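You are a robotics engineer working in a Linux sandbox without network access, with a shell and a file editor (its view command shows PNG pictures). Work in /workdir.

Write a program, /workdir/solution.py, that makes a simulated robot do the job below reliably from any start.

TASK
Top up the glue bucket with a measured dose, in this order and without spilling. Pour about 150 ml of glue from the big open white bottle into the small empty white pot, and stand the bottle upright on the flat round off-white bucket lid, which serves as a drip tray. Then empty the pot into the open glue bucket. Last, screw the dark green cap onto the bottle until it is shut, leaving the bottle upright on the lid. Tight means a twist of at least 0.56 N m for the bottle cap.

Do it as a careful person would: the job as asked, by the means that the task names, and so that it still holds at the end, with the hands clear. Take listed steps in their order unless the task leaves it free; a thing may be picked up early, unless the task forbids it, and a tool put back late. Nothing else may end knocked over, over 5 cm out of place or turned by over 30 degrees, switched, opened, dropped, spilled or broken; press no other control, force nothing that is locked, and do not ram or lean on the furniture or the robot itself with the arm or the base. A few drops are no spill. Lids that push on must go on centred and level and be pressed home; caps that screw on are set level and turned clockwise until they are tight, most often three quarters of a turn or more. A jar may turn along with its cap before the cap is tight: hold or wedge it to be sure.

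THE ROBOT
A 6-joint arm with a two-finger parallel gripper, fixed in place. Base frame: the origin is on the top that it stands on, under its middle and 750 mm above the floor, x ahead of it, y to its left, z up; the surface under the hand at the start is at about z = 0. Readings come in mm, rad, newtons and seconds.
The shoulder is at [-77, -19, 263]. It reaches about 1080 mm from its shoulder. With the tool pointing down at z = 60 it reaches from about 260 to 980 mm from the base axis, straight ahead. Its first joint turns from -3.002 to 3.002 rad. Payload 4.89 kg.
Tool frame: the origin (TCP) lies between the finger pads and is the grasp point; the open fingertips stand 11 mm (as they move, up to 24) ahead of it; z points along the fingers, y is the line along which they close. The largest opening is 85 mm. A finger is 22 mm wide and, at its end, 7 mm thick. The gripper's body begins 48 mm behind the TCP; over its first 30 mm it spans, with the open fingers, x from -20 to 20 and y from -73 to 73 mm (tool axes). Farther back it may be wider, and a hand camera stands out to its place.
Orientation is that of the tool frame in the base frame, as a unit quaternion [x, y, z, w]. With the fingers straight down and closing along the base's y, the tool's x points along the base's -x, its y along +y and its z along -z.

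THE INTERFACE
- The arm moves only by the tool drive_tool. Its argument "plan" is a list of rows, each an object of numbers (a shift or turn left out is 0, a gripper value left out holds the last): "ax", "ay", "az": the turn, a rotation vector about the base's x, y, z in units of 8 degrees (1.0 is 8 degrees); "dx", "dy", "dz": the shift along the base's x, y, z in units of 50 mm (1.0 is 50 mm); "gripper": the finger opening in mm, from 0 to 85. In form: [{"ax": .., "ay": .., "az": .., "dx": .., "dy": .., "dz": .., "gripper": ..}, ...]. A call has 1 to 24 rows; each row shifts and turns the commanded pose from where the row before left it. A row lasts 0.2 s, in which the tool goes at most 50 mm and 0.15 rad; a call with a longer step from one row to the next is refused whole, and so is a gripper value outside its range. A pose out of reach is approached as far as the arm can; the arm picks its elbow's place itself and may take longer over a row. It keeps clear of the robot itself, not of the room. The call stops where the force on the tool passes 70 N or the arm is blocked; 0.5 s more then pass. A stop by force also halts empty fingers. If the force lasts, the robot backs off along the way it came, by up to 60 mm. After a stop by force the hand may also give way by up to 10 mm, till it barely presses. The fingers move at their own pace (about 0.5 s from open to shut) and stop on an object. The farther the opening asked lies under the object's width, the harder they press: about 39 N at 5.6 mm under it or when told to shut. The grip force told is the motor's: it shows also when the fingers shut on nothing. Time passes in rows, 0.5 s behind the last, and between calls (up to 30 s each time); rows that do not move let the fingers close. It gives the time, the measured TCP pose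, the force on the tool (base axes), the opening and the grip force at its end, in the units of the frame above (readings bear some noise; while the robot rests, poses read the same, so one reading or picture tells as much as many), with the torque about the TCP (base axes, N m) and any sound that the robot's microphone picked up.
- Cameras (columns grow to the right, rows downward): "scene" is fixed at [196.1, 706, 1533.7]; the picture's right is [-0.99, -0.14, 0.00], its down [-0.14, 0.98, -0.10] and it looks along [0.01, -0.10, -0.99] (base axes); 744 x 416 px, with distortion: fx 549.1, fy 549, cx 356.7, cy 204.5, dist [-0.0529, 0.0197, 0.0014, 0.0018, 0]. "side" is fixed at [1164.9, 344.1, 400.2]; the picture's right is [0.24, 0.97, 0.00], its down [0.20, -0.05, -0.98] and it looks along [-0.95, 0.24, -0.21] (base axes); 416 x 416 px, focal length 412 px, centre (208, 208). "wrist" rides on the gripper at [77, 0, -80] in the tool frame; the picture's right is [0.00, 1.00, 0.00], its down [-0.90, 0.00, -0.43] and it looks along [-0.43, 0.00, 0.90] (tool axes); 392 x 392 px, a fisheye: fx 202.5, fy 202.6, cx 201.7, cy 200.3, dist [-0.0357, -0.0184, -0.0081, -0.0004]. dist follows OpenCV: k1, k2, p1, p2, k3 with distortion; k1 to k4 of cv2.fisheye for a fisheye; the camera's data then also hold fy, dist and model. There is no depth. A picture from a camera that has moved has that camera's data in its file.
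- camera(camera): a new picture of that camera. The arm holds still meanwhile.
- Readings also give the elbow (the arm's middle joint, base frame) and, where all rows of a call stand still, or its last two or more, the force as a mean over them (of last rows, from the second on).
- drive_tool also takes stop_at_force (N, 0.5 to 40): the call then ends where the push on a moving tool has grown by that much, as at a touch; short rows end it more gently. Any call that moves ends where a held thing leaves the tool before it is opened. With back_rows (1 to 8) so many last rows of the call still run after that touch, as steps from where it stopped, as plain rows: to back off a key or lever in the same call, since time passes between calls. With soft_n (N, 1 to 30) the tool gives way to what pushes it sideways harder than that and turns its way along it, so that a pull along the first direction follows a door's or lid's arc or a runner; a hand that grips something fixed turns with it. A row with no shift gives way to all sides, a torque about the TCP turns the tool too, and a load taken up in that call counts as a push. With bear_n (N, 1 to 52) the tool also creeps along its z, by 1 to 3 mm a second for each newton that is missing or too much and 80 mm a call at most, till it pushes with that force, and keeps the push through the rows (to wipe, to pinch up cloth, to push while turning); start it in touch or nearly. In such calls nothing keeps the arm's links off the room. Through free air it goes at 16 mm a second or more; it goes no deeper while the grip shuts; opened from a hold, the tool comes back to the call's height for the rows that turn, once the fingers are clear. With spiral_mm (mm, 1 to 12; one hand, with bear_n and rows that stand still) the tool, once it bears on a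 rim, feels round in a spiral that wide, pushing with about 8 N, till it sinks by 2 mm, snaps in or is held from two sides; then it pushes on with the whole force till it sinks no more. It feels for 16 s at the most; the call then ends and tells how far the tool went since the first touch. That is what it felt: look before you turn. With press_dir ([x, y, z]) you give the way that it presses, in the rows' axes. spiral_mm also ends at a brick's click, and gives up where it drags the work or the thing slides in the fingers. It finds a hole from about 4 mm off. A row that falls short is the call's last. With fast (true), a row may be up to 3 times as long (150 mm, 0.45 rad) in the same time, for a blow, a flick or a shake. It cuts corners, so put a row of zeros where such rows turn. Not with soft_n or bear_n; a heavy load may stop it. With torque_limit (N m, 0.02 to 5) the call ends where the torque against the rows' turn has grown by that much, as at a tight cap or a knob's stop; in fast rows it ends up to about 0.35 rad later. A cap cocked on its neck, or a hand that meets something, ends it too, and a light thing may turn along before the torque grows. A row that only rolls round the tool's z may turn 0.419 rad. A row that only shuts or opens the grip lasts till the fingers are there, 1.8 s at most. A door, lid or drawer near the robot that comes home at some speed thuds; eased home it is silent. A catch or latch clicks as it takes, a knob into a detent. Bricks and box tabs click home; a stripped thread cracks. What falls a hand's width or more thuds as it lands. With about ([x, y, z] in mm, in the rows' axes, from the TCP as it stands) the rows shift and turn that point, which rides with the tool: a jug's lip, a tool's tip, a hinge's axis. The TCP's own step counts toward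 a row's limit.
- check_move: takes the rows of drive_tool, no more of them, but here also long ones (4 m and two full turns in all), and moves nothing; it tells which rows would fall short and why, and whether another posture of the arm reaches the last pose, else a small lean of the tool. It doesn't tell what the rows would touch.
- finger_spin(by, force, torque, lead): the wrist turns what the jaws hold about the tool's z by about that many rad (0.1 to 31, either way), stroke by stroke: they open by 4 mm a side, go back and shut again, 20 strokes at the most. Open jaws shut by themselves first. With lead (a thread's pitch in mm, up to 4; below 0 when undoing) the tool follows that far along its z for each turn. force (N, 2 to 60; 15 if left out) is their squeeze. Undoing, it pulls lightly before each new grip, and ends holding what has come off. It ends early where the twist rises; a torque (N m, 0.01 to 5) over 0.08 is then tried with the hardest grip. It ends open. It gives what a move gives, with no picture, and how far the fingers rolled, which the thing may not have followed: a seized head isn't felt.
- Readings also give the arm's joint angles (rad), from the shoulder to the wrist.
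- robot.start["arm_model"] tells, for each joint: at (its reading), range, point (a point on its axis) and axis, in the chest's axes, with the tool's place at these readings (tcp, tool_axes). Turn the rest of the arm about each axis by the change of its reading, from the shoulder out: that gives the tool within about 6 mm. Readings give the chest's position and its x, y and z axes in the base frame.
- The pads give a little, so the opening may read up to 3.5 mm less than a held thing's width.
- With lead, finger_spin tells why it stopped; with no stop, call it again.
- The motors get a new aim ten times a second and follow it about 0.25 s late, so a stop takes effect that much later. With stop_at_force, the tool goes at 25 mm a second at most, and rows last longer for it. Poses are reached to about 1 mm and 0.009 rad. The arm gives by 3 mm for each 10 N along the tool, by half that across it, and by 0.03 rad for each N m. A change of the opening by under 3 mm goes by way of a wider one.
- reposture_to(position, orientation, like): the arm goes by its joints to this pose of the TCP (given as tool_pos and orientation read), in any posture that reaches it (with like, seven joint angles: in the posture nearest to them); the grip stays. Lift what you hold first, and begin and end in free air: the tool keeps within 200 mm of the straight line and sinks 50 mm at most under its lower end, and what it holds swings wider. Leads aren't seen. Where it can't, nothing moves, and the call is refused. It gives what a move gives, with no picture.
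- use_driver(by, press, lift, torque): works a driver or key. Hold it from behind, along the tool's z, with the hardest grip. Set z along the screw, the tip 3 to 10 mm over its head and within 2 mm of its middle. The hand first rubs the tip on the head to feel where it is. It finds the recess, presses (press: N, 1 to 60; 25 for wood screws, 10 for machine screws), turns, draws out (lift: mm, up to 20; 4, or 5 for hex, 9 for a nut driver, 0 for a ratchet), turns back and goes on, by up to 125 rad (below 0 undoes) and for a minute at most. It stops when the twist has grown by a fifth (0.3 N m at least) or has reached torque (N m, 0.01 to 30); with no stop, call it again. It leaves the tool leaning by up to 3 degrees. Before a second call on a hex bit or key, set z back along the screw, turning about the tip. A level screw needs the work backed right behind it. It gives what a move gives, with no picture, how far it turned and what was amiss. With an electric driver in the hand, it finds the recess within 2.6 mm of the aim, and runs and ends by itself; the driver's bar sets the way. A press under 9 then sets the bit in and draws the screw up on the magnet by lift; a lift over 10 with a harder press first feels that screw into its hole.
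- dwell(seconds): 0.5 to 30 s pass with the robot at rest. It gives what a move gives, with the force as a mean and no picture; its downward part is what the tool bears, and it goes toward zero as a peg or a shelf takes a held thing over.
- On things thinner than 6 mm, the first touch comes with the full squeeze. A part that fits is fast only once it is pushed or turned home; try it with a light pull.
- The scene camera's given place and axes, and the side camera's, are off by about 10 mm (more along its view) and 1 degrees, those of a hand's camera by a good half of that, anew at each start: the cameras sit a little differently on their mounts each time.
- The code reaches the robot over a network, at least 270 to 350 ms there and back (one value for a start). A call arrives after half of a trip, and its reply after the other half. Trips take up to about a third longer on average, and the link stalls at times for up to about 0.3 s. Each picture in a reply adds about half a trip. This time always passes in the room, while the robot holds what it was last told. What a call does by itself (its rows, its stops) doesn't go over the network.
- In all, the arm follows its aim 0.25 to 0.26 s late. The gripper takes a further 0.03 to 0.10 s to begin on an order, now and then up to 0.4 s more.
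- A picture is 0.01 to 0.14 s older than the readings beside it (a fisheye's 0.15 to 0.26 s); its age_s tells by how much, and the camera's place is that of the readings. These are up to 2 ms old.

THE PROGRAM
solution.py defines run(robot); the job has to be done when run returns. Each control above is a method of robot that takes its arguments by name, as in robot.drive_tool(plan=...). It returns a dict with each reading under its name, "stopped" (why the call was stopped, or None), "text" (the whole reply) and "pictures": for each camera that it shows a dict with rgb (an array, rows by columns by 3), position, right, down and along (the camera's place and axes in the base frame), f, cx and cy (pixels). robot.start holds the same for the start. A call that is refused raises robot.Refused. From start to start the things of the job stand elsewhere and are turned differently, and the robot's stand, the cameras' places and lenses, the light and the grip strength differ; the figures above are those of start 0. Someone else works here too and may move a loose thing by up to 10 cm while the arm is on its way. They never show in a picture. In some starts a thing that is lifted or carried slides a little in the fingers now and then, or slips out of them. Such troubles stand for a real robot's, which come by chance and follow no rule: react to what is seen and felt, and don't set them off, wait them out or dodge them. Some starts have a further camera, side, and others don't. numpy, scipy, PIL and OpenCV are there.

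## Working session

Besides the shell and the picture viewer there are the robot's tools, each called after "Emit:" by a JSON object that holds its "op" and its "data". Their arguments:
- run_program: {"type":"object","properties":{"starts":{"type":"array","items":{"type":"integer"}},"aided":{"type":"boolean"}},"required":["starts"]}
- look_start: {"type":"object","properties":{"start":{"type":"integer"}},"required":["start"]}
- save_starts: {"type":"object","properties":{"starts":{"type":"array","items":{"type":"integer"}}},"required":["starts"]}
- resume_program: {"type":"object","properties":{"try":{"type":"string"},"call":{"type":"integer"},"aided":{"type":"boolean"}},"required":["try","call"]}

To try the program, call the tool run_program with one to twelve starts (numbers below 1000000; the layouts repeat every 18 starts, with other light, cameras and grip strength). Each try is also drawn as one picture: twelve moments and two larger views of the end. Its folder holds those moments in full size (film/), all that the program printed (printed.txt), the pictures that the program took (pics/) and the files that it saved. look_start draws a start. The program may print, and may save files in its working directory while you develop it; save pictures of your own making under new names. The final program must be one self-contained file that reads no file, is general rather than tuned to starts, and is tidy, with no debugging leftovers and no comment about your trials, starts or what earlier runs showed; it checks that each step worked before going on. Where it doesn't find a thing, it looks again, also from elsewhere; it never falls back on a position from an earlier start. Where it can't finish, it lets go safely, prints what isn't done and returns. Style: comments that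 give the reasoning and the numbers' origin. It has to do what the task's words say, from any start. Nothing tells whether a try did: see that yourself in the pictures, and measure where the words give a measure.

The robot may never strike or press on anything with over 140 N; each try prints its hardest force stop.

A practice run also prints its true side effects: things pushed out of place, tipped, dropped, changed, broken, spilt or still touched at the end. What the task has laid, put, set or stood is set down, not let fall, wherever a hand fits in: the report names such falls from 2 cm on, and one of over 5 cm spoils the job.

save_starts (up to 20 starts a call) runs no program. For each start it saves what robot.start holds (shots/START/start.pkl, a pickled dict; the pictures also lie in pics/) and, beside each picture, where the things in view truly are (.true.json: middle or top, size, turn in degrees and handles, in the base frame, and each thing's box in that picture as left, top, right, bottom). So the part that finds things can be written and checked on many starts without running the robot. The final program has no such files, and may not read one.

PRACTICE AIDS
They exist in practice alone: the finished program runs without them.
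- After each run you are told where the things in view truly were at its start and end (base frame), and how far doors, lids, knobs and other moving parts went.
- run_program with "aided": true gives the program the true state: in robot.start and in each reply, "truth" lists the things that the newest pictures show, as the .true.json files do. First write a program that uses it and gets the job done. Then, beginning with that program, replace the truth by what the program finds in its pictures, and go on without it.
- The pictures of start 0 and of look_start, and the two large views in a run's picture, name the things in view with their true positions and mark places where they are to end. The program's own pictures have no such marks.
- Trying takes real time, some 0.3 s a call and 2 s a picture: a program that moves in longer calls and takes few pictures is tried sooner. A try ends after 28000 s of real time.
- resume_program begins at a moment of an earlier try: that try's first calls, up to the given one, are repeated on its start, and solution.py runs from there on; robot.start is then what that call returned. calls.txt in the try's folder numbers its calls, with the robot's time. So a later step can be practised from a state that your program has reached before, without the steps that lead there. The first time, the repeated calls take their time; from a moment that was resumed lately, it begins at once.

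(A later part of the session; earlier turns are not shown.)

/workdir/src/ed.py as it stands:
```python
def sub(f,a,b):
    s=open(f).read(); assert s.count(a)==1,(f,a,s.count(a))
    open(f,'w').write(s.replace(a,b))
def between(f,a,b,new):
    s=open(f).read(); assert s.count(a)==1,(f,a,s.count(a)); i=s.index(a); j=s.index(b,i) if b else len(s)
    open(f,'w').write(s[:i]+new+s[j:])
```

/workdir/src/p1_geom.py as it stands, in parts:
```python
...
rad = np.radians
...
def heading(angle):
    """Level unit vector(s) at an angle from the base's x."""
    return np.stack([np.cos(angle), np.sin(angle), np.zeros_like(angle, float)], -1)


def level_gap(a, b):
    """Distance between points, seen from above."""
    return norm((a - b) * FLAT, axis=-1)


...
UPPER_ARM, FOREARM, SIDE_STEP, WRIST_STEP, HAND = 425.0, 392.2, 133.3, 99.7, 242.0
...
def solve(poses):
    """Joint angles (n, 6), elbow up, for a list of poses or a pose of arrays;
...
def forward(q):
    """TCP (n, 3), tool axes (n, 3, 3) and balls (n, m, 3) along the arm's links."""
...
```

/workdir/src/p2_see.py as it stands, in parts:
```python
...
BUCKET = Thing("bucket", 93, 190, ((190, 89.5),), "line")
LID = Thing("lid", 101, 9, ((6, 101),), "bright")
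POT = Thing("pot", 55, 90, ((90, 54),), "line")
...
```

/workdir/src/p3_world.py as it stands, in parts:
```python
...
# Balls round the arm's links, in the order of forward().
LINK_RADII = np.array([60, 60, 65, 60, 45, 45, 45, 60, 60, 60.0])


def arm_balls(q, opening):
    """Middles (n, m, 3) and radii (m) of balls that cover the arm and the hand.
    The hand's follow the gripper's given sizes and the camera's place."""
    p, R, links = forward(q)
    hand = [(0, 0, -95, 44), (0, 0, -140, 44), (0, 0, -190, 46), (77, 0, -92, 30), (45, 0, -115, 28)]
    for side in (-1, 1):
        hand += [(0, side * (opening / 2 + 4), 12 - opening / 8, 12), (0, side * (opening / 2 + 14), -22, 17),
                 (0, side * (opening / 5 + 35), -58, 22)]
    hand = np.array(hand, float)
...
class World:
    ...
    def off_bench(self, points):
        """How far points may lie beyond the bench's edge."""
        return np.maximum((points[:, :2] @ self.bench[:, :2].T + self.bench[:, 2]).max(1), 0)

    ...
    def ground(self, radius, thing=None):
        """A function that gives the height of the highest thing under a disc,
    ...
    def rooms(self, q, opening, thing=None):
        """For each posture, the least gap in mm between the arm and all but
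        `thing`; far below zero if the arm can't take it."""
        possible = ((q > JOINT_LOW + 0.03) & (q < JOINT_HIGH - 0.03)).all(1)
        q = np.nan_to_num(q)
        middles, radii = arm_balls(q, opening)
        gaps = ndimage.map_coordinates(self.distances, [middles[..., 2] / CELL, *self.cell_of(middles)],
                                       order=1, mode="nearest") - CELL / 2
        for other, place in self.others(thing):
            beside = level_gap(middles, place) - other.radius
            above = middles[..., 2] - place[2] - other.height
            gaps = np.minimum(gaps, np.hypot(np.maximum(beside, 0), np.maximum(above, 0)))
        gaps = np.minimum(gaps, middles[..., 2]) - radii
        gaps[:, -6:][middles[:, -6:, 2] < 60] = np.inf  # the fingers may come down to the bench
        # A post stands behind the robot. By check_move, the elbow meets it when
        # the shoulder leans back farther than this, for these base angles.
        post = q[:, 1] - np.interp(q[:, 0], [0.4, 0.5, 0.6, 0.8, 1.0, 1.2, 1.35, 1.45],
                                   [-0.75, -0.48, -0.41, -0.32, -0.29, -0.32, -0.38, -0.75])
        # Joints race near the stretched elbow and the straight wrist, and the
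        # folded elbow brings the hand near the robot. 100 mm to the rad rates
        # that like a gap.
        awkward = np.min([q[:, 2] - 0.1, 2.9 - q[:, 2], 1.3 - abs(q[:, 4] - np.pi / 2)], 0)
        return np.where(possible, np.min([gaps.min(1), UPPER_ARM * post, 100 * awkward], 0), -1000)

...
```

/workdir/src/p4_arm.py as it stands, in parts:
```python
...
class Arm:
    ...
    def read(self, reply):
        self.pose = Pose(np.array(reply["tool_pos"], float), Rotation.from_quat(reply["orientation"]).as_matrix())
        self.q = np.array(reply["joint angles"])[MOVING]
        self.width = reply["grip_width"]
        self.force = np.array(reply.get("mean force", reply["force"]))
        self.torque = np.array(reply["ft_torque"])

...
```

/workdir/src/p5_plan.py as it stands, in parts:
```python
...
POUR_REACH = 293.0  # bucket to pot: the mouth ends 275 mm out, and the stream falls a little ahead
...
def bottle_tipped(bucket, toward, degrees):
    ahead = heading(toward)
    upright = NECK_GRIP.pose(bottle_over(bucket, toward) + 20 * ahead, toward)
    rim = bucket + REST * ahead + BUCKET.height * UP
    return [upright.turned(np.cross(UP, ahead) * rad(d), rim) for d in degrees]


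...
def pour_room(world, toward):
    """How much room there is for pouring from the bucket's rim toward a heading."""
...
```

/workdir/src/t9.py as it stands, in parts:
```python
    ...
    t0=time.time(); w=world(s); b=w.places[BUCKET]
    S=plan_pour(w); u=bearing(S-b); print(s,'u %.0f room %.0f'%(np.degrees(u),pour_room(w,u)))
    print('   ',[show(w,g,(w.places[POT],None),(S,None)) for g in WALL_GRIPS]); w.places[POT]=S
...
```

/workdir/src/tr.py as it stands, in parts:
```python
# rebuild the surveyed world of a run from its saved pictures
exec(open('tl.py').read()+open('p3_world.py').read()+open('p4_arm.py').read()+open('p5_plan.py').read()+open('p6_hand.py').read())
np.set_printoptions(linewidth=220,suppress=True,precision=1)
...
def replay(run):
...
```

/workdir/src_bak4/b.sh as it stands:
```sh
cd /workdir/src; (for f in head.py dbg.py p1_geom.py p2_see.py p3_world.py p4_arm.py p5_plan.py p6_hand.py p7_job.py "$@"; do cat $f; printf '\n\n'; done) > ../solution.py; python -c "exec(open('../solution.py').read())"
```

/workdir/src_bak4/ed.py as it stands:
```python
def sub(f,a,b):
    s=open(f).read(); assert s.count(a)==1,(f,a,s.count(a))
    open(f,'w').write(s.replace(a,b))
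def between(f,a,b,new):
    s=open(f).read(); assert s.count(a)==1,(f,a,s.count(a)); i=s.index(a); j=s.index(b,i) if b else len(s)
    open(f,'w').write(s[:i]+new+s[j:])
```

```bash
cd /workdir/src; cat > /tmp/e7.py <<'EOF'
from ed import *
sub('p3_world.py','''LINK_RADII = np.array([60, 60, 65, 60, 45, 45, 45, 60, 60, 60.0])
''','''LINK_RADII = np.array([60, 60, 65, 60, 45, 45, 45, 60, 60, 60.0])
# A post stands behind the robot. By check_move, the upper arm meets it when the
# middle of its last ball enters this outline.
POST = ConvexHull([(-216, 5), (-176, 16), (-151, 22), (-132, 17), (-118, -24), (-105, -110), (-105, -160),
                   (-330, -160)]).equations


def beyond(outline, points):
    """How far points lie outside a convex outline, seen from above."""
    return (points[:, :2] @ outline[:, :2].T + outline[:, 2]).max(1)
''')
sub('p3_world.py','''        return np.maximum((points[:, :2] @ self.bench[:, :2].T + self.bench[:, 2]).max(1), 0)''','''        return np.maximum(beyond(self.bench, points), 0)''')
between('p3_world.py','        # A post stands behind the robot. By check_move, the elbow','        # Joints race','')
sub('p3_world.py','np.min([gaps.min(1), UPPER_ARM * post, 100 * awkward], 0)','np.min([gaps.min(1), beyond(POST, middles[:, 2]), 100 * awkward], 0)')
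EOF
PYTHONPATH=. python /tmp/e7.py; cat > t24.py <<'EOF'
exec(open('tr.py').read())
import sys
for r in sys.argv[1:]:
    k=replay(r); w=k.world; b=w.places[BUCKET]; print(r,b)
    for d in range(0,360,3):
        t=rad(d); s=(b+POUR_REACH*heading(t))[None]
        ti,wi=w.ground(68,POT)(s)[0],w.ground(90,POT)(s)[0]
        if ti<=30:
            q=solve(bottle_tipped(b,t,np.linspace(0,94,24)))
            print(d,s[0,:2].round(),'tight',ti,'wide',wi,'lidgap %.0f'%(level_gap(s[0],w.places[LID])-156),'room %.0f'%pour_room(w,t),'post %.0f'%beyond(POST,forward(np.nan_to_num(q))[2][:,2]).min())
EOF
python t24.py 047_start115
```

```text
047_start115 [267.9 270.9   0. ]
15 [551. 347.] tight 30.0 wide 195.0 lidgap 182 room -1000 post -45
18 [547. 361.] tight 30.0 wide 195.0 lidgap 169 room -1000 post -40
21 [541. 376.] tight 30.0 wide 30.0 lidgap 156 room -1000 post -33
24 [536. 390.] tight 30.0 wide 30.0 lidgap 143 room -1000 post -25
27 [529. 404.] tight 30.0 wide 30.0 lidgap 130 room -1000 post -14
30 [522. 417.] tight 30.0 wide 30.0 lidgap 117 room -1000 post -1
33 [514. 430.] tight 30.0 wide 30.0 lidgap 103 room -1000 post 9
36 [505. 443.] tight 30.0 wide 30.0 lidgap 89 room -1000 post 14
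39 [496. 455.] tight 30.0 wide 30.0 lidgap 75 room -1000 post 17
42 [486. 467.] tight 30.0 wide 30.0 lidgap 61 room -1000 post 19
45 [475. 478.] tight 30.0 wide 30.0 lidgap 47 room -1000 post 21
48 [464. 489.] tight 30.0 wide 30.0 lidgap 33 room -1000 post 23
51 [452. 499.] tight 0.0 wide 30.0 lidgap 18 room 15 post 24
54 [440. 508.] tight 9.0 wide 10.0 lidgap 3 room 15 post 24
57 [427. 517.] tight 9.0 wide 10.0 lidgap -11 room 17 post 24
60 [414. 525.] tight 9.0 wide 9.0 lidgap -26 room 18 post 24
63 [401. 532.] tight 9.0 wide 10.0 lidgap -41 room 20 post 24
66 [387. 539.] tight 9.0 wide 9.0 lidgap -56 room 22 post 24
69 [373. 544.] tight 9.0 wide 9.0 lidgap -71 room 22 post 24
72 [358. 550.] tight 9.0 wide 9.0 lidgap -87 room 21 post 24
75 [344. 554.] tight 9.0 wide 9.0 lidgap -102 room 21 post 25
78 [329. 558.] tight 9.0 wide 9.0 lidgap -117 room 20 post 25
81 [314. 560.] tight 9.0 wide 9.0 lidgap -132 room 20 post 24
84 [299. 562.] tight 9.0 wide 9.0 lidgap -148 room 20 post 23
87 [283. 564.] tight 9.0 wide 9.0 lidgap -149 room 20 post 22
90 [268. 564.] tight 9.0 wide 9.0 lidgap -134 room 20 post 20
93 [253. 564.] tight 9.0 wide 9.0 lidgap -118 room 19 post 19
96 [237. 562.] tight 9.0 wide 9.0 lidgap -103 room 18 post 18
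99 [222. 560.] tight 9.0 wide 9.0 lidgap -88 room 17 post 17
102 [207. 558.] tight 9.0 wide 9.0 lidgap -73 room 15 post 15
105 [192. 554.] tight 9.0 wide 9.0 lidgap -58 room 13 post 13
108 [177. 550.] tight 9.0 wide 9.0 lidgap -43 room 10 post 10
111 [163. 544.] tight 9.0 wide 9.0 lidgap -28 room 8 post 8
114 [149. 539.] tight 9.0 wide 9.0 lidgap -13 room 5 post 5
117 [135. 532.] tight 9.0 wide 9.0 lidgap 2 room 2 post 2
120 [121. 525.] tight 0.0 wide 9.0 lidgap 17 room -2 post -2
123 [108. 517.] tight 0.0 wide 9.0 lidgap 31 room -5 post -5
126 [ 96. 508.] tight 0.0 wide 0.0 lidgap 46 room -9 post -9
129 [ 84. 499.] tight 0.0 wide 10.0 lidgap 60 room -12 post -12
132 [ 72. 489.] tight 0.0 wide 0.0 lidgap 74 room -15 post -15
135 [ 61. 478.] tight 0.0 wide 0.0 lidgap 88 room -18 post -18
138 [ 50. 467.] tight 0.0 wide 0.0 lidgap 102 room -21 post -21
141 [ 40. 455.] tight 0.0 wide 10.0 lidgap 116 room -25 post -25
144 [ 31. 443.] tight 0.0 wide 0.0 lidgap 129 room -30 post -30
147 [ 22. 430.] tight 0.0 wide 0.0 lidgap 142 room -35 post -35
150 [ 14. 417.] tight 0.0 wide 0.0 lidgap 155 room -40 post -40
153 [  7. 404.] tight 0.0 wide 0.0 lidgap 168 room -44 post -44
156 [  0. 390.] tight 0.0 wide 90.0 lidgap 181 room -48 post -48
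159 [ -6. 376.] tight 0.0 wide 120.0 lidgap 193 room -53 post -53
```

```bash
cd /workdir/src; wc -l *.py; cat b.sh; cat head.py p1_geom.py
```

```text
     2 dbg.py
   184 e_1.py
    98 e_2.py
    56 e_3.py
     6 ed.py
    24 head.py
    18 lvl.py
    17 lvl2.py
   128 p1_geom.py
   173 p2_see.py
   184 p3_world.py
   111 p4_arm.py
   244 p5_plan.py
   276 p6_hand.py
   388 p7_job.py
    25 t1.py
    13 t10.py
    12 t11.py
    14 t12.py
    12 t13.py
     6 t14.py
    14 t15.py
     8 t16.py
    30 t17.py
    14 t18.py
    11 t19.py
    17 t2.py
    10 t20.py
     9 t21.py
    15 t22.py
     8 t23.py
    10 t24.py
    34 t3.py
    38 t4.py
    15 t5.py
     8 t6.py
     8 t7.py
    19 t8.py
    14 t9.py
    12 tl.py
    28 tr.py
    12 tw.py
    16 x1.py
     5 x2.py
     8 x3.py
    23 x4.py
    29 x5.py
    27 x6.py
    25 x7.py
    51 xd.py
    11 xe.py
    16 xf.py
  2536 total
cd /workdir/src; (for f in head.py p1_geom.py p2_see.py p3_world.py p4_arm.py p5_plan.py p6_hand.py; do cat $f; printf '\n\n'; done; cat p7_job.py; if [ $# -gt 0 ]; then for f in dbg.py "$@"; do printf '\n\n'; cat $f; done; fi) > ../solution.py; python -c "exec(open('../solution.py').read())"
"""Top up the glue bucket with a dose of 150 ml, and shut the bottle.

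1. The wrist camera finds the five round things of the job by their outlines,
   calibrates the cameras on them and maps the clutter between them.
2. The pot is fetched to the bucket's side. The bottle, held by its neck, is
   tipped over the bucket's rim into the pot, and weighed between the tips.
3. The bottle is stood on the lid, and the pot is emptied into the bucket.
4. The cap is hooked over the neck, screwed shut and tightened by torque.

Each step checks its result. After trouble the held thing is set down, things
are looked for again, and the step begins anew.

Lengths are in mm, forces in N and angles in rad unless a name or a comment
says otherwise. A thing's place, or foot, is the middle of its underside.
"""
from itertools import product
from typing import NamedTuple

import cv2
import numpy as np
from scipy import ndimage, optimize, sparse
from scipy.sparse.csgraph import dijkstra
from scipy.spatial import ConvexHull
from scipy.spatial.transform import Rotation
# ---------------------------------------------------------------- geometry

UP = np.array([0.0, 0.0, 1.0])
FLAT = np.array([1.0, 1.0, 0.0])
rad = np.radians
norm = np.linalg.norm


def heading(angle):
    """Level unit vector(s) at an angle from the base's x."""
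    return np.stack([np.cos(angle), np.sin(angle), np.zeros_like(angle, float)], -1)


def level_gap(a, b):
    """Distance between points, seen from above."""
    return norm((a - b) * FLAT, axis=-1)


def bearing(v):
    return np.arctan2(v[..., 1], v[..., 0])


def wrap(angle):
    return (angle + np.pi) % (2 * np.pi) - np.pi


def turn(rotvec):
    return Rotation.from_rotvec(rotvec).as_matrix()


def turn_between(a, b):
    """Rotation vector, in base axes, that takes orientation a to b."""
    return Rotation.from_matrix(b @ np.swapaxes(a, -1, -2)).as_rotvec()


def axes(z, x):
    return np.stack([x, np.cross(z, x), z], -1)


class Pose(NamedTuple):
    p: np.ndarray
    R: np.ndarray

    def shifted(self, by):
        return Pose(self.p + by, self.R)

    def backed(self, by):
        """Drawn back along the fingers."""
        return self.shifted(-by * self.R[:, 2])

    def turned(self, rotvec, pivot):
        Q = turn(rotvec)
        return Pose(pivot + Q @ (self.p - pivot), Q @ self.R)

    def rolled(self, angle):
        """Turned clockwise, as seen from above."""
        return self.turned(-angle * UP, self.p)


def leaning(toward, lean=0.0):
    """Fingers down, pointing by `lean` toward a heading. The camera is on the
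    side that they point to, so it is the upper side."""
    ahead = heading(toward)
    return axes(np.sin(lean) * ahead - np.cos(lean) * UP, np.cos(lean) * ahead + np.sin(lean) * UP)


def line(a, b, step=45.0, angle=0.14):
    """Poses on the straight way from a to b, without a. The default steps lie
    just under a row's limits of 50 mm and 0.15 rad."""
    rotvec = turn_between(a.R, b.R)
    n = int(np.ceil(max(norm(b.p - a.p) / step, norm(rotvec) / angle, 1)))
    return [Pose(a.p + (b.p - a.p) * k / n, turn(rotvec * k / n) @ a.R) for k in range(1, n + 1)]


# -------------------------------------------------------------- kinematics
# Lengths and ranges are those of robot.start["arm_model"]. The joints are the
# six that move: base, shoulder, elbow and three of the wrist.

SHOULDER = np.array([60.0, 0.0, 263.0])
UPPER_ARM, FOREARM, SIDE_STEP, WRIST_STEP, HAND = 425.0, 392.2, 133.3, 99.7, 242.0
JOINT_LOW = np.array([-2.96, -1.65, 0.04, -1.15, -2.96, -3.05])
JOINT_HIGH = np.array([2.96, 1.95, 2.86, 4.76, 2.96, 3.05])
MOVING = [0, 1, 3, 4, 5, 6]


def dot(a, b):
    return (a * b).sum(-1)


def solve(poses):
    """Joint angles (n, 6), elbow up, for a list of poses or a pose of arrays;
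    NaN where out of reach."""
    p, R = poses if isinstance(poses, Pose) else map(np.array, zip(*poses))
    z = R[:, :, 2]
    wrist = p - HAND * z - SHOULDER
    with np.errstate(invalid="ignore"):
        q1 = wrap(bearing(wrist) - np.arcsin(SIDE_STEP / norm(wrist[:, :2], axis=1)))
        out, side = heading(q1), heading(q1 + np.pi / 2)
        q5 = np.arccos(dot(z, side))
        pitch = np.arctan2(-z[:, 2], dot(z, out))
        link = np.sin(pitch)[:, None] * out + np.cos(pitch)[:, None] * UP
        end = wrist - WRIST_STEP * link
        r, h = dot(end, out), end[:, 2]
        q3 = np.arccos((r * r + h * h - UPPER_ARM ** 2 - FOREARM ** 2) / (2 * UPPER_ARM * FOREARM))
    q2 = np.arctan2(r, h) - np.arctan2(FOREARM * np.sin(q3), UPPER_ARM + FOREARM * np.cos(q3))
    q4 = wrap(q2 + q3 + np.pi / 2 - pitch - 1.8) + 1.8  # 1.8 is the middle of its range
    q6 = np.arctan2(dot(R[:, :, 1], link), -dot(R[:, :, 0], link))
    return np.column_stack([q1, q2, q3, q4, q5, q6])


def forward(q):
    """TCP (n, 3), tool axes (n, 3, 3) and balls (n, m, 3) along the arm's links."""
    q1, q2, q3, q4, q5, q6 = (q[:, i, None] for i in range(6))
    out, side = heading(q[:, 0]), heading(q[:, 0] + np.pi / 2)

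    def ray(angle):
        return np.sin(angle) * out + np.cos(angle) * UP

    pitch = q2 + q3 + np.pi / 2 - q4
    elbow = SHOULDER + UPPER_ARM * ray(q2)
    end = elbow + FOREARM * ray(q2 + q3)
    wrist = end + SIDE_STEP * side + WRIST_STEP * ray(pitch)
    z = np.cos(q5) * side + np.sin(q5) * ray(pitch + np.pi / 2)
    x = -np.cos(q6) * ray(pitch) - np.sin(q6) * np.cross(z, ray(pitch))
    balls = [SHOULDER + (elbow - SHOULDER) * k + 137 * side for k in (0.5, 0.75, 1)]
    balls += [elbow + (end - elbow) * k for k in (0, 0.25, 0.5, 0.75, 1)]
    balls += [end + SIDE_STEP * side, wrist]
    return wrist + HAND * z, axes(z, x), np.stack(balls, 1)
```

```bash
cd /workdir/src; cat p2_see.py
```

```text
# ------------------------------------------------------------------ seeing

class Thing(NamedTuple):
    """An upright round thing. `rings` are the (height, radius) of its outlines,
    the sharpest first; `edge` tells how that one looks from inside outward."""
    name: str
    radius: float
    height: float
    rings: tuple
    edge: str


# Sizes in mm, as measured on the things.
BUCKET = Thing("bucket", 93, 190, ((190, 89.5),), "line")
LID = Thing("lid", 101, 9, ((6, 101),), "bright")
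POT = Thing("pot", 55, 90, ((90, 54),), "line")
BOTTLE = Thing("bottle", 50, 238, ((238, 19), (219, 21), (160, 50)), "line")
CAP = Thing("cap", 22, 16, ((10, 22),), "dark")
THINGS = (LID, BUCKET, BOTTLE, POT, CAP)  # the easiest to see first
# Changes of brightness from pixel to pixel that count as half an edge: just
# over the grain for thin rims, and over a soft shadow's for the cap.
FAINT = {"line": 0.015, "bright": 0.03, "dark": 0.07}


class View:
    """A picture with its camera. `mount` (3 mm, 3 rad, in the camera's own
    axes) corrects the camera's given place."""

    def __init__(self, picture, mount=np.zeros(6)):
        self.picture = picture
        self.fisheye = picture.get("model") == "fisheye"
        self.focal = np.array([picture["f"], picture.get("fy", picture["f"])])
        self.middle = np.array([picture["cx"], picture["cy"]])
        self.dist = np.array(picture.get("dist", np.zeros(5)), float)
        self.rgb = np.asarray(picture["rgb"], np.float32)
        self.correct(mount)

    def correct(self, mount):
        given = np.column_stack([self.picture[k] for k in ("right", "down", "along")])
        self.place = self.picture["position"] + given @ mount[:3]
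        self.axes = given @ turn(mount[3:])

    def local(self, points):
        return (points - self.place) @ self.axes

    def on_level(self, local_ray, z):
        ray = self.axes @ local_ray
        return self.place + ray * (z - self.place[2]) / ray[2]

    def pixels(self, points):
        """Where points fall in the picture, and whether they are in view."""
        x, y, z = np.moveaxis(self.local(points), -1, 0)
        k = self.dist
        off_axis = np.arctan2(np.hypot(x, y), z)
        if self.fisheye:
            gain = off_axis * np.polyval([*k[3::-1], 1], off_axis ** 2) / (np.hypot(x, y) + 1e-9)
            x, y = x * gain, y * gain
        else:
            x, y = x / np.maximum(z, 1), y / np.maximum(z, 1)
            r2 = x * x + y * y
            gain = np.polyval([k[4], k[1], k[0], 1], r2)
            x, y = (x * gain + 2 * k[2] * x * y + k[3] * (r2 + 2 * x * x),
                    y * gain + 2 * k[3] * x * y + k[2] * (r2 + 2 * y * y))
        uv = np.float32(np.stack([x, y], -1) * self.focal + self.middle)
        # The fisheye's image circle ends 1 rad off its axis. The open fingers
        # reach up to 0.13 rad under the axis, the gripper's body to 0.55 rad.
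        seen = (off_axis < 1.0) & (uv > 2).all(-1) & (uv < np.array(self.rgb.shape[1::-1]) - 3).all(-1)
        if self.fisheye:
            seen &= (y < 0.13) | ((y < 0.55) & (abs(x) < 0.28))
        return uv, seen

    def whiteness(self, points, thing=None):
        """Log of the weakest colour channel: differences don't depend on exposure.
        For the cap, green counts as darker still, which tells it from its shadow."""
        uv, seen = self.pixels(points)
        rgb = np.log(cv2.remap(self.rgb, uv, None, cv2.INTER_LINEAR) + 15)
        return (4 * rgb[..., 0] - 3 * rgb[..., 1] if thing is CAP else rgb.min(-1)), seen

    def footprint(self, point):
        """Size of a pixel at a point, in mm."""
        return norm(point - self.place) / self.focal[0]


def grid(middle, reach, step):
    ticks = np.arange(-round(reach / step), round(reach / step) + 1) * step
    x, y = np.meshgrid(middle[0] + ticks, middle[1] + ticks, indexing="ij")
    return np.stack([x, y, np.zeros_like(x)], -1)


def correlate(image, kernel):
    return cv2.filter2D(np.float32(image), -1, np.float32(kernel), borderType=cv2.BORDER_CONSTANT)


def likeness(view, thing, places, step):
    """For a grid of places: how much the view looks as if the thing stood
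    there (1 at best), and which share of its outlines would be in view.

    The picture is laid out flat at a ring's height, where the ring is a circle
    of known size, and the edges that run along such a circle are counted."""
    score = share = 0
    for z, radius in thing.rings:
        image, seen = view.whiteness(places + z * UP, thing)
        slope = ndimage.gaussian_filter(image, 0.8, (1, 0)) + 1j * ndimage.gaussian_filter(image, 0.8, (0, 1))
        slope *= seen / np.hypot(abs(slope), FAINT[thing.edge])
        offsets = grid((0, 0), radius + 4 * step, step)
        outward = np.exp(1j * bearing(offsets))
        ring = np.exp(-0.5 * ((norm(offsets, axis=-1) - radius) / max(step, 0.02 * radius)) ** 2)
        ring /= ring.sum()
        if thing.edge == "line":  # squared, a slope counts alike on both sides of a line
            slope, outward = slope ** 2, outward ** 2
        elif thing.edge == "bright":
            outward = -outward
        score += correlate(slope.real, ring * outward.real) + correlate(slope.imag, ring * outward.imag)
        share += correlate(seen, ring)
    return score / len(thing.rings), share / len(thing.rings)


def search(views, thing, middle, reach, step, taken=()):
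    """The likeliest place of a thing in the views together, and its likeness.
    `taken` lists (thing, place) of others, which it can't stand in."""
    places = grid(middle, reach + thing.radius + 4 * step, step) + middle[2] * UP
    score, share = np.sum([likeness(v, thing, places, step) for v in views], 0)
    score /= np.maximum(share, 0.8 if len(views) == 1 else 1.6)  # a glimpse counts for less
    score[level_gap(places, middle) > reach] = 0
    for other, place in taken:
        stackable = LID in (thing, other) and BUCKET not in (thing, other)
        if not stackable and abs(place[2] - middle[2]) <= LID.height:
            score[level_gap(places, place) < other.radius + thing.radius - 15] = 0
    best = np.unravel_index(score.argmax(), score.shape)
    return places[best], score[best]


class Fit(NamedTuple):
    place: np.ndarray
    radius: float
    share: float  # of the whole outline, that lies on the circle


def fit_ring(view, thing, place):
    """Fit a circle to a thing's sharpest outline, to a fraction of a pixel."""
    z, radius = thing.rings[0]
    ring = place + z * UP
    unit = max(view.footprint(ring), 0.015 * radius)
    spokes = heading(np.arange(90) * 2 * np.pi / 90)
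    # Seen aslant, the cap's outline is drawn out by its side, less its rounded edges.
    sight = ring - view.place
    bulge = (thing is CAP) * 0.4 * thing.height * abs(spokes @ sight / sight[2])
    for half in (3.5, 2.0):
        radii = radius + np.arange(-half - 2, half + 2.01, 0.125) * unit
        image, seen = view.whiteness(ring + spokes[:, None] * (radii + bulge[:, None])[..., None], thing)
        response = ndimage.gaussian_filter(image, (0.7, 7), (0, 2 if thing.edge == "line" else 1),
                                           mode=("wrap", "nearest"))[:, 16:-16]
        peak = (response if thing.edge == "dark" else -response).argmax(1)
        use = seen.all(1) & (peak > 0) & (peak < response.shape[1] - 1)
        if use.sum() < 25:
            return Fit(place, radius, 0.0)
        excess = radii[16:-16][peak][use] - radius

        def misfit(x):  # shift in x and y, and growth of the radius, which is held back a little
            return np.append(excess - spokes[use, :2] @ x[:2] - x[2], x[2]) / unit

        x = optimize.least_squares(misfit, np.zeros(3), loss="cauchy", f_scale=0.4).x
        ring, radius = ring + np.append(x[:2], 0), radius + x[2]
    return Fit(ring - z * UP, radius, (abs(misfit(x)[:-1]) < 0.6).sum() / len(spokes))


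def best_fit(view, thing, place):
    """A fit reaches only 3 pixels, and from close by the search can be 6 off."""
    fit = fit_ring(view, thing, place)
    if 0.15 < fit.share < 0.8:
        offsets = [offset for offset in grid((0, 0), 6, 3).reshape(-1, 3) if 0 < norm(offset) < 7]
        fit = max([fit] + [fit_ring(view, thing, place + offset) for offset in offsets], key=lambda fit: fit.share)
    return fit
```

```bash
cd /workdir/src; cat p3_world.py p4_arm.py
```

```text
# ------------------------------------------------------------------- world

CELL = 15.0
CLUTTER_TOP = 375.0  # the stacks of card are up to 360 mm high
FOAM_HEIGHT = 30.0
# Balls round the arm's links, in the order of forward().
LINK_RADII = np.array([60, 60, 65, 60, 45, 45, 45, 60, 60, 60.0])
# A post stands behind the robot. By check_move, the upper arm meets it when the
# middle of its last ball enters this outline.
POST = ConvexHull([(-216, 5), (-176, 16), (-151, 22), (-132, 17), (-118, -24), (-105, -110), (-105, -160),
                   (-330, -160)]).equations


def beyond(outline, points):
    """How far points lie outside a convex outline, seen from above."""
    return (points[:, :2] @ outline[:, :2].T + outline[:, 2]).max(1)


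def arm_balls(q, opening):
    """Middles (n, m, 3) and radii (m) of balls that cover the arm and the hand.
    The hand's follow the gripper's given sizes and the camera's place."""
    p, R, links = forward(q)
    hand = [(0, 0, -95, 44), (0, 0, -140, 44), (0, 0, -190, 46), (77, 0, -92, 30), (45, 0, -115, 28)]
    for side in (-1, 1):
        hand += [(0, side * (opening / 2 + 4), 12 - opening / 8, 12), (0, side * (opening / 2 + 14), -22, 17),
                 (0, side * (opening / 5 + 35), -58, 22)]
    hand = np.array(hand, float)
    middles = p[:, None] + hand[:, :3] @ np.swapaxes(R, 1, 2)
    return np.concatenate([links, middles], 1), np.append(LINK_RADII, hand[:, 3])


class World:
    """Where the job's things stand, and how high the clutter round them is."""

    def __init__(self):
        self.places = {}
        self.mounts = np.zeros((2, 6))  # of the scene camera and of the wrist camera
        self.cells = grid(SHOULDER, 1150, CELL)
        self.levels = np.arange(CELL, CLUTTER_TOP + 1, CELL)
        self.votes = np.zeros((2, len(self.levels)) + self.cells.shape[:2])
        self.foam = []
        self.bench = None  # the edges of an area that is known to be bench
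        self.set_heights(np.where(level_gap(self.cells, SHOULDER) > 200, CLUTTER_TOP, 0))

    def view(self, picture):
        return View(picture, self.mounts[int(picture.get("model") == "fisheye")])

    def others(self, thing):
        return [(other, place) for other, place in self.places.items() if other is not thing]

    def under(self, foot):
        """The point of the bench or the lid that is under `foot`."""
        return foot * FLAT + (level_gap(foot, self.places[LID]) < LID.radius) * LID.height * UP

    def put(self, thing, foot):
        self.places[thing] = foot * FLAT if thing is LID else self.under(foot)

    def even(self, thing, foot):
        """Whether a thing would stand level under `foot`."""
        return (level_gap(foot, self.places[LID]) < LID.radius - thing.radius - 5
                or self.ground(thing.radius + 8, thing)(foot[None])[0] == 0)

    def calibrate(self, sightings):
        """Find the cameras' mounts and the things' places that make all
        sightings (view, thing, ray) agree. Turned round on the wrist, a camera's
        error turns along, which tells it from an error of a place."""
        things = list(dict.fromkeys(thing for _, thing, _ in sightings))
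        spread = np.array([[12, 12, 25, 0.02, 0.02, 0.02], [5, 5, 5, 0.01, 0.01, 0.01]])  # as the maker says

        def misfit(x):
            self.mounts = x[:12].reshape(2, 6)
            self.places.update(zip(things, np.pad(x[12:].reshape(-1, 2), ((0, 0), (0, 1)))))
            errors = [(self.mounts / spread).ravel()]
            for view, thing, ray in sightings:
                view.correct(self.mounts[int(view.fisheye)])
                seen = view.on_level(ray, thing.rings[0][0])
                errors.append((seen - self.places[thing])[:2] / (0.25 * view.footprint(seen)))
            return np.concatenate(errors)

        guess = np.concatenate([self.mounts.ravel()] + [self.places[thing][:2] for thing in things])
        misfit(optimize.least_squares(misfit, guess, loss="soft_l1", x_scale="jac").x)

    def carve(self, view, q):
        """Let a view vote for each block of space on whether it is card, which
        is orange to brown. A block that shows anything else from some side is
        air, unless the arm or one of the things hides it there."""
        middles, radii = arm_balls(q[None], 85)
        balls = list(zip(middles[0], radii + 15))[:len(LINK_RADII) if view.fisheye else None]
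        for thing, place in self.places.items():
            balls += [(place + z * UP, thing.radius + 12) for z in np.arange(thing.height - 30, 20, -30)]
        depth = np.full(view.rgb.shape[:2], np.inf, np.float32)
        for middle, radius in sorted(balls, key=lambda ball: -norm(ball[0] - view.place)):
            if view.local(middle)[2] > radius:
                cv2.circle(depth, view.pixels(middle)[0].astype(int).tolist(), int(radius / view.footprint(middle)),
                           float(norm(middle - view.place)), -1)
        rgb = cv2.GaussianBlur(view.rgb, (0, 0), 1.0)
        red, blue = rgb[..., 0], rgb[..., 2]
        warmth, lit = (red - blue) / (red + blue + 10), red > 70
        card = warmth > np.median(warmth[lit]) + 0.17  # card is 0.25 to 0.5 over the bench, its tape 0.1
        look = np.float32(np.dstack([card, lit & ~ndimage.binary_dilation(card, iterations=3), depth]))
        for level, z in enumerate(self.levels):
            uv, seen = view.pixels(self.cells + z * UP)
            found = cv2.remap(look, uv, None, cv2.INTER_NEAREST)
            seen &= norm(self.cells + z * UP - view.place, axis=-1) < found[..., 2]
            self.votes[:, level] += np.moveaxis(found[..., :2], -1, 0) * seen
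            if z == FOAM_HEIGHT:  # the foam strip is told by being much whiter than the bench beside it
                white = view.whiteness(self.cells + z * UP)[0]
                self.foam.append(np.where(seen, ndimage.white_tophat(white, 6), np.nan))

    def settle(self):
        """Turn the votes into heights."""
        card, air = self.votes
        solid = card >= 4 * air
        # Card doesn't float: nearly all blocks under a solid one are solid too.
        borne = np.cumsum(~solid, 0) <= self.levels[:, None, None] / CELL / 8
        heights = ((solid & borne & (card > 0)) * self.levels[:, None, None]).max(0)
        # Flat orange wrappers leave thin spikes: nothing under 45 mm wide is tall.
        heights = np.maximum(ndimage.grey_opening(heights, 3), np.minimum(heights, 10))
        foam = np.ma.masked_invalid(self.foam)
        foam = (foam.count(0) > 1) & (np.ma.median(foam, 0).filled(0) > 0.25)
        patches = ndimage.label(ndimage.binary_opening(foam, np.ones((2, 2))))[0]
        # It covers 60 cells; bare bench between two dark things makes patches of 10.
        foam = (patches > 0) & (np.bincount(patches.ravel())[patches] > 20)
        for thing, place in self.places.items():
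            away = norm(self.cells - place, axis=-1) - thing.radius
            heights = np.where(away > 10, heights, 0)
            foam &= away > 30
        heights = np.maximum(heights, FOAM_HEIGHT * foam)
        # The robot's own foot plate.
        on_plate = (abs(self.cells[..., 0]) < 150) & (abs(self.cells[..., 1]) < 175)
        self.set_heights(np.where(on_plate, 110, heights))
        # Bench and floor look alike, but between the things and the robot there is bench.
        self.bench = ConvexHull([(0, 0)] + [place[:2] for place in self.places.values()]).equations

    def off_bench(self, points):
        """How far points may lie beyond the bench's edge."""
        return np.maximum(beyond(self.bench, points), 0)

    def set_heights(self, heights):
        self.heights = heights
        levels = np.arange(0, 600, CELL)[:, None, None]
        self.distances = ndimage.distance_transform_edt(levels >= np.where(heights > 20, heights + 1, 0), CELL)

    def cell_of(self, points):
        return np.moveaxis((points - self.cells[0, 0])[..., :2] / CELL, -1, 0)

    def ground(self, radius, thing=None):
        """A function that gives the height of the highest thing under a disc,
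        leaving out `thing`."""
        disc = norm(grid((0, 0), radius, CELL), axis=-1) <= radius
        heights = ndimage.grey_dilation(self.heights, footprint=disc)

        def height(points):
            under = ndimage.map_coordinates(heights, self.cell_of(points), order=0, mode="nearest")
            for other, place in self.others(thing):
                near = level_gap(points, place) < radius + other.radius
                under = np.maximum(under, near * (place[2] + other.height))
            return under

        return height

    def rooms(self, q, opening, thing=None):
        """For each posture, the least gap in mm between the arm and all but
        `thing`; far below zero if the arm can't take it."""
        possible = ((q > JOINT_LOW + 0.03) & (q < JOINT_HIGH - 0.03)).all(1)
        q = np.nan_to_num(q)
        middles, radii = arm_balls(q, opening)
        gaps = ndimage.map_coordinates(self.distances, [middles[..., 2] / CELL, *self.cell_of(middles)],
                                       order=1, mode="nearest") - CELL / 2
        for other, place in self.others(thing):
            beside = level_gap(middles, place) - other.radius
            above = middles[..., 2] - place[2] - other.height
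            gaps = np.minimum(gaps, np.hypot(np.maximum(beside, 0), np.maximum(above, 0)))
        gaps = np.minimum(gaps, middles[..., 2]) - radii
        gaps[:, -6:][middles[:, -6:, 2] < 60] = np.inf  # the fingers may come down to the bench
        # Joints race near the stretched elbow and the straight wrist, and the
        # folded elbow brings the hand near the robot. 100 mm to the rad rates
        # that like a gap.
        awkward = np.min([q[:, 2] - 0.1, 2.9 - q[:, 2], 1.3 - abs(q[:, 4] - np.pi / 2)], 0)
        return np.where(possible, np.min([gaps.min(1), beyond(POST, middles[:, 2]), 100 * awkward], 0), -1000)

    def room(self, q, opening, thing=None):
        """The least room over a run of postures, which must not leap."""
        return -1000 if abs(np.diff(q, axis=0)).max(initial=0) > 1 else self.rooms(q, opening, thing).min()
# --------------------------------------------------------------------- arm

GIVE = 0.3  # mm for each N on a hand that points down, at the least; far out it is twice that


class Trouble(Exception):
    """A step did not work; it may be tried again from a safe state."""


class Arm:
    """The robot's controls in terms of poses. Rows count from the commanded
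    pose, which `aim` follows."""

    def __init__(self, robot):
        self.robot = robot
        self.read(robot.start)
        self.aim = self.pose

    def read(self, reply):
        self.pose = Pose(np.array(reply["tool_pos"], float), Rotation.from_quat(reply["orientation"]).as_matrix())
        self.q = np.array(reply["joint angles"])[MOVING]
        self.width = reply["grip_width"]
        self.force = np.array(reply.get("mean force", reply["force"]))
        self.torque = np.array(reply["ft_torque"])

    def attempt(self, poses, opening=None, **options):
        """One row for each pose. Gives why the arm stopped early, or None."""
        for first in range(0, len(poses), 24):
            rows = poses[first:first + 24]
            plan = []
            for a, b in zip([self.aim] + rows, rows):
                step = np.append(turn_between(a.R, b.R) / rad(8), (b.p - a.p) / 50)
                plan.append(dict(zip(("ax", "ay", "az", "dx", "dy", "dz"), step.round(6).tolist())))
            if opening is not None:
                plan[0]["gripper"] = float(opening)
            try:
                reply = self.robot.drive_tool(plan=plan, **options)
            except self.robot.Refused as refusal:
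                return "the move was refused: %s" % refusal
            self.read(reply)
            stopped, self.aim = reply["stopped"], rows[-1]
            if not stopped and (norm(self.pose.p - self.aim.p) > 15 + 2.5 * GIVE * norm(self.force)
                                or norm(turn_between(self.pose.R, self.aim.R)) > 0.12):
                stopped = "the arm fell short"
            if stopped:
                self.aim = self.pose
                return stopped
        return None

    def follow(self, poses, opening=None, **options):
        stopped = self.attempt(poses, opening, **options)
        if stopped:
            raise Trouble(stopped)

    def go(self, pose, step=45.0):
        self.follow(line(self.aim, pose, step))

    def retreat(self, pose, step=25.0):
        """Go on through a stop: fingers that spring back are taken for a lost hold."""
        for _ in range(3):
            if not self.attempt(line(self.aim, pose, step)):
                break

    def settle(self, pose, step=20.0):
        """Go to a pose, then take out the millimetre or two by which it is missed."""
        self.go(pose, step)
        self.aim = self.pose
        self.go(pose)

    def touch(self, pose, force, step=5.0):
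        """Go toward a pose until something pushes back. Tells whether it did."""
        stopped = self.attempt(line(self.aim, pose, step), stop_at_force=force)
        if stopped and "as much as was asked" not in stopped:
            raise Trouble(stopped)
        return bool(stopped)

    def push(self, force, roll=0.0):
        """Bend the arm nearer to a straight push down, and roll the hand meanwhile.
        Still rows give a mean force, but a twist would creep away during them."""
        aim = self.aim.shifted((self.force - force * UP) * GIVE).rolled(roll)
        self.follow(line(self.aim, aim, 3) + [aim] * (0 if roll else 3))

    def grip(self, opening):
        self.attempt([self.aim], opening)

    def rest(self, seconds):
        self.read(self.robot.dwell(seconds=seconds))

    def picture(self, camera):
        return self.robot.camera(camera=camera)["pictures"][camera]


def joint_path(corners):
    """Joint angles along straight lines between corners, close enough for rows."""
    path = []
    for a, b in zip(corners, corners[1:]):
        if path and (a == b).all():
            continue
        count = 8
        for _ in range(3):
            q = np.linspace(a, b, count + 1)
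            p, R, _ = forward(q)
            longest = max(norm(np.diff(p, axis=0), axis=1).max() / 45,
                          norm(turn_between(R[:-1], R[1:]), axis=1).max() / 0.135)
            count = max(int(np.ceil(count * longest)), 1)
        path.append(np.linspace(a, b, count + 1)[1:])
    return np.vstack(path)


def poses_of(path):
    return [Pose(p, R) for p, R, _ in zip(*forward(path))]
```

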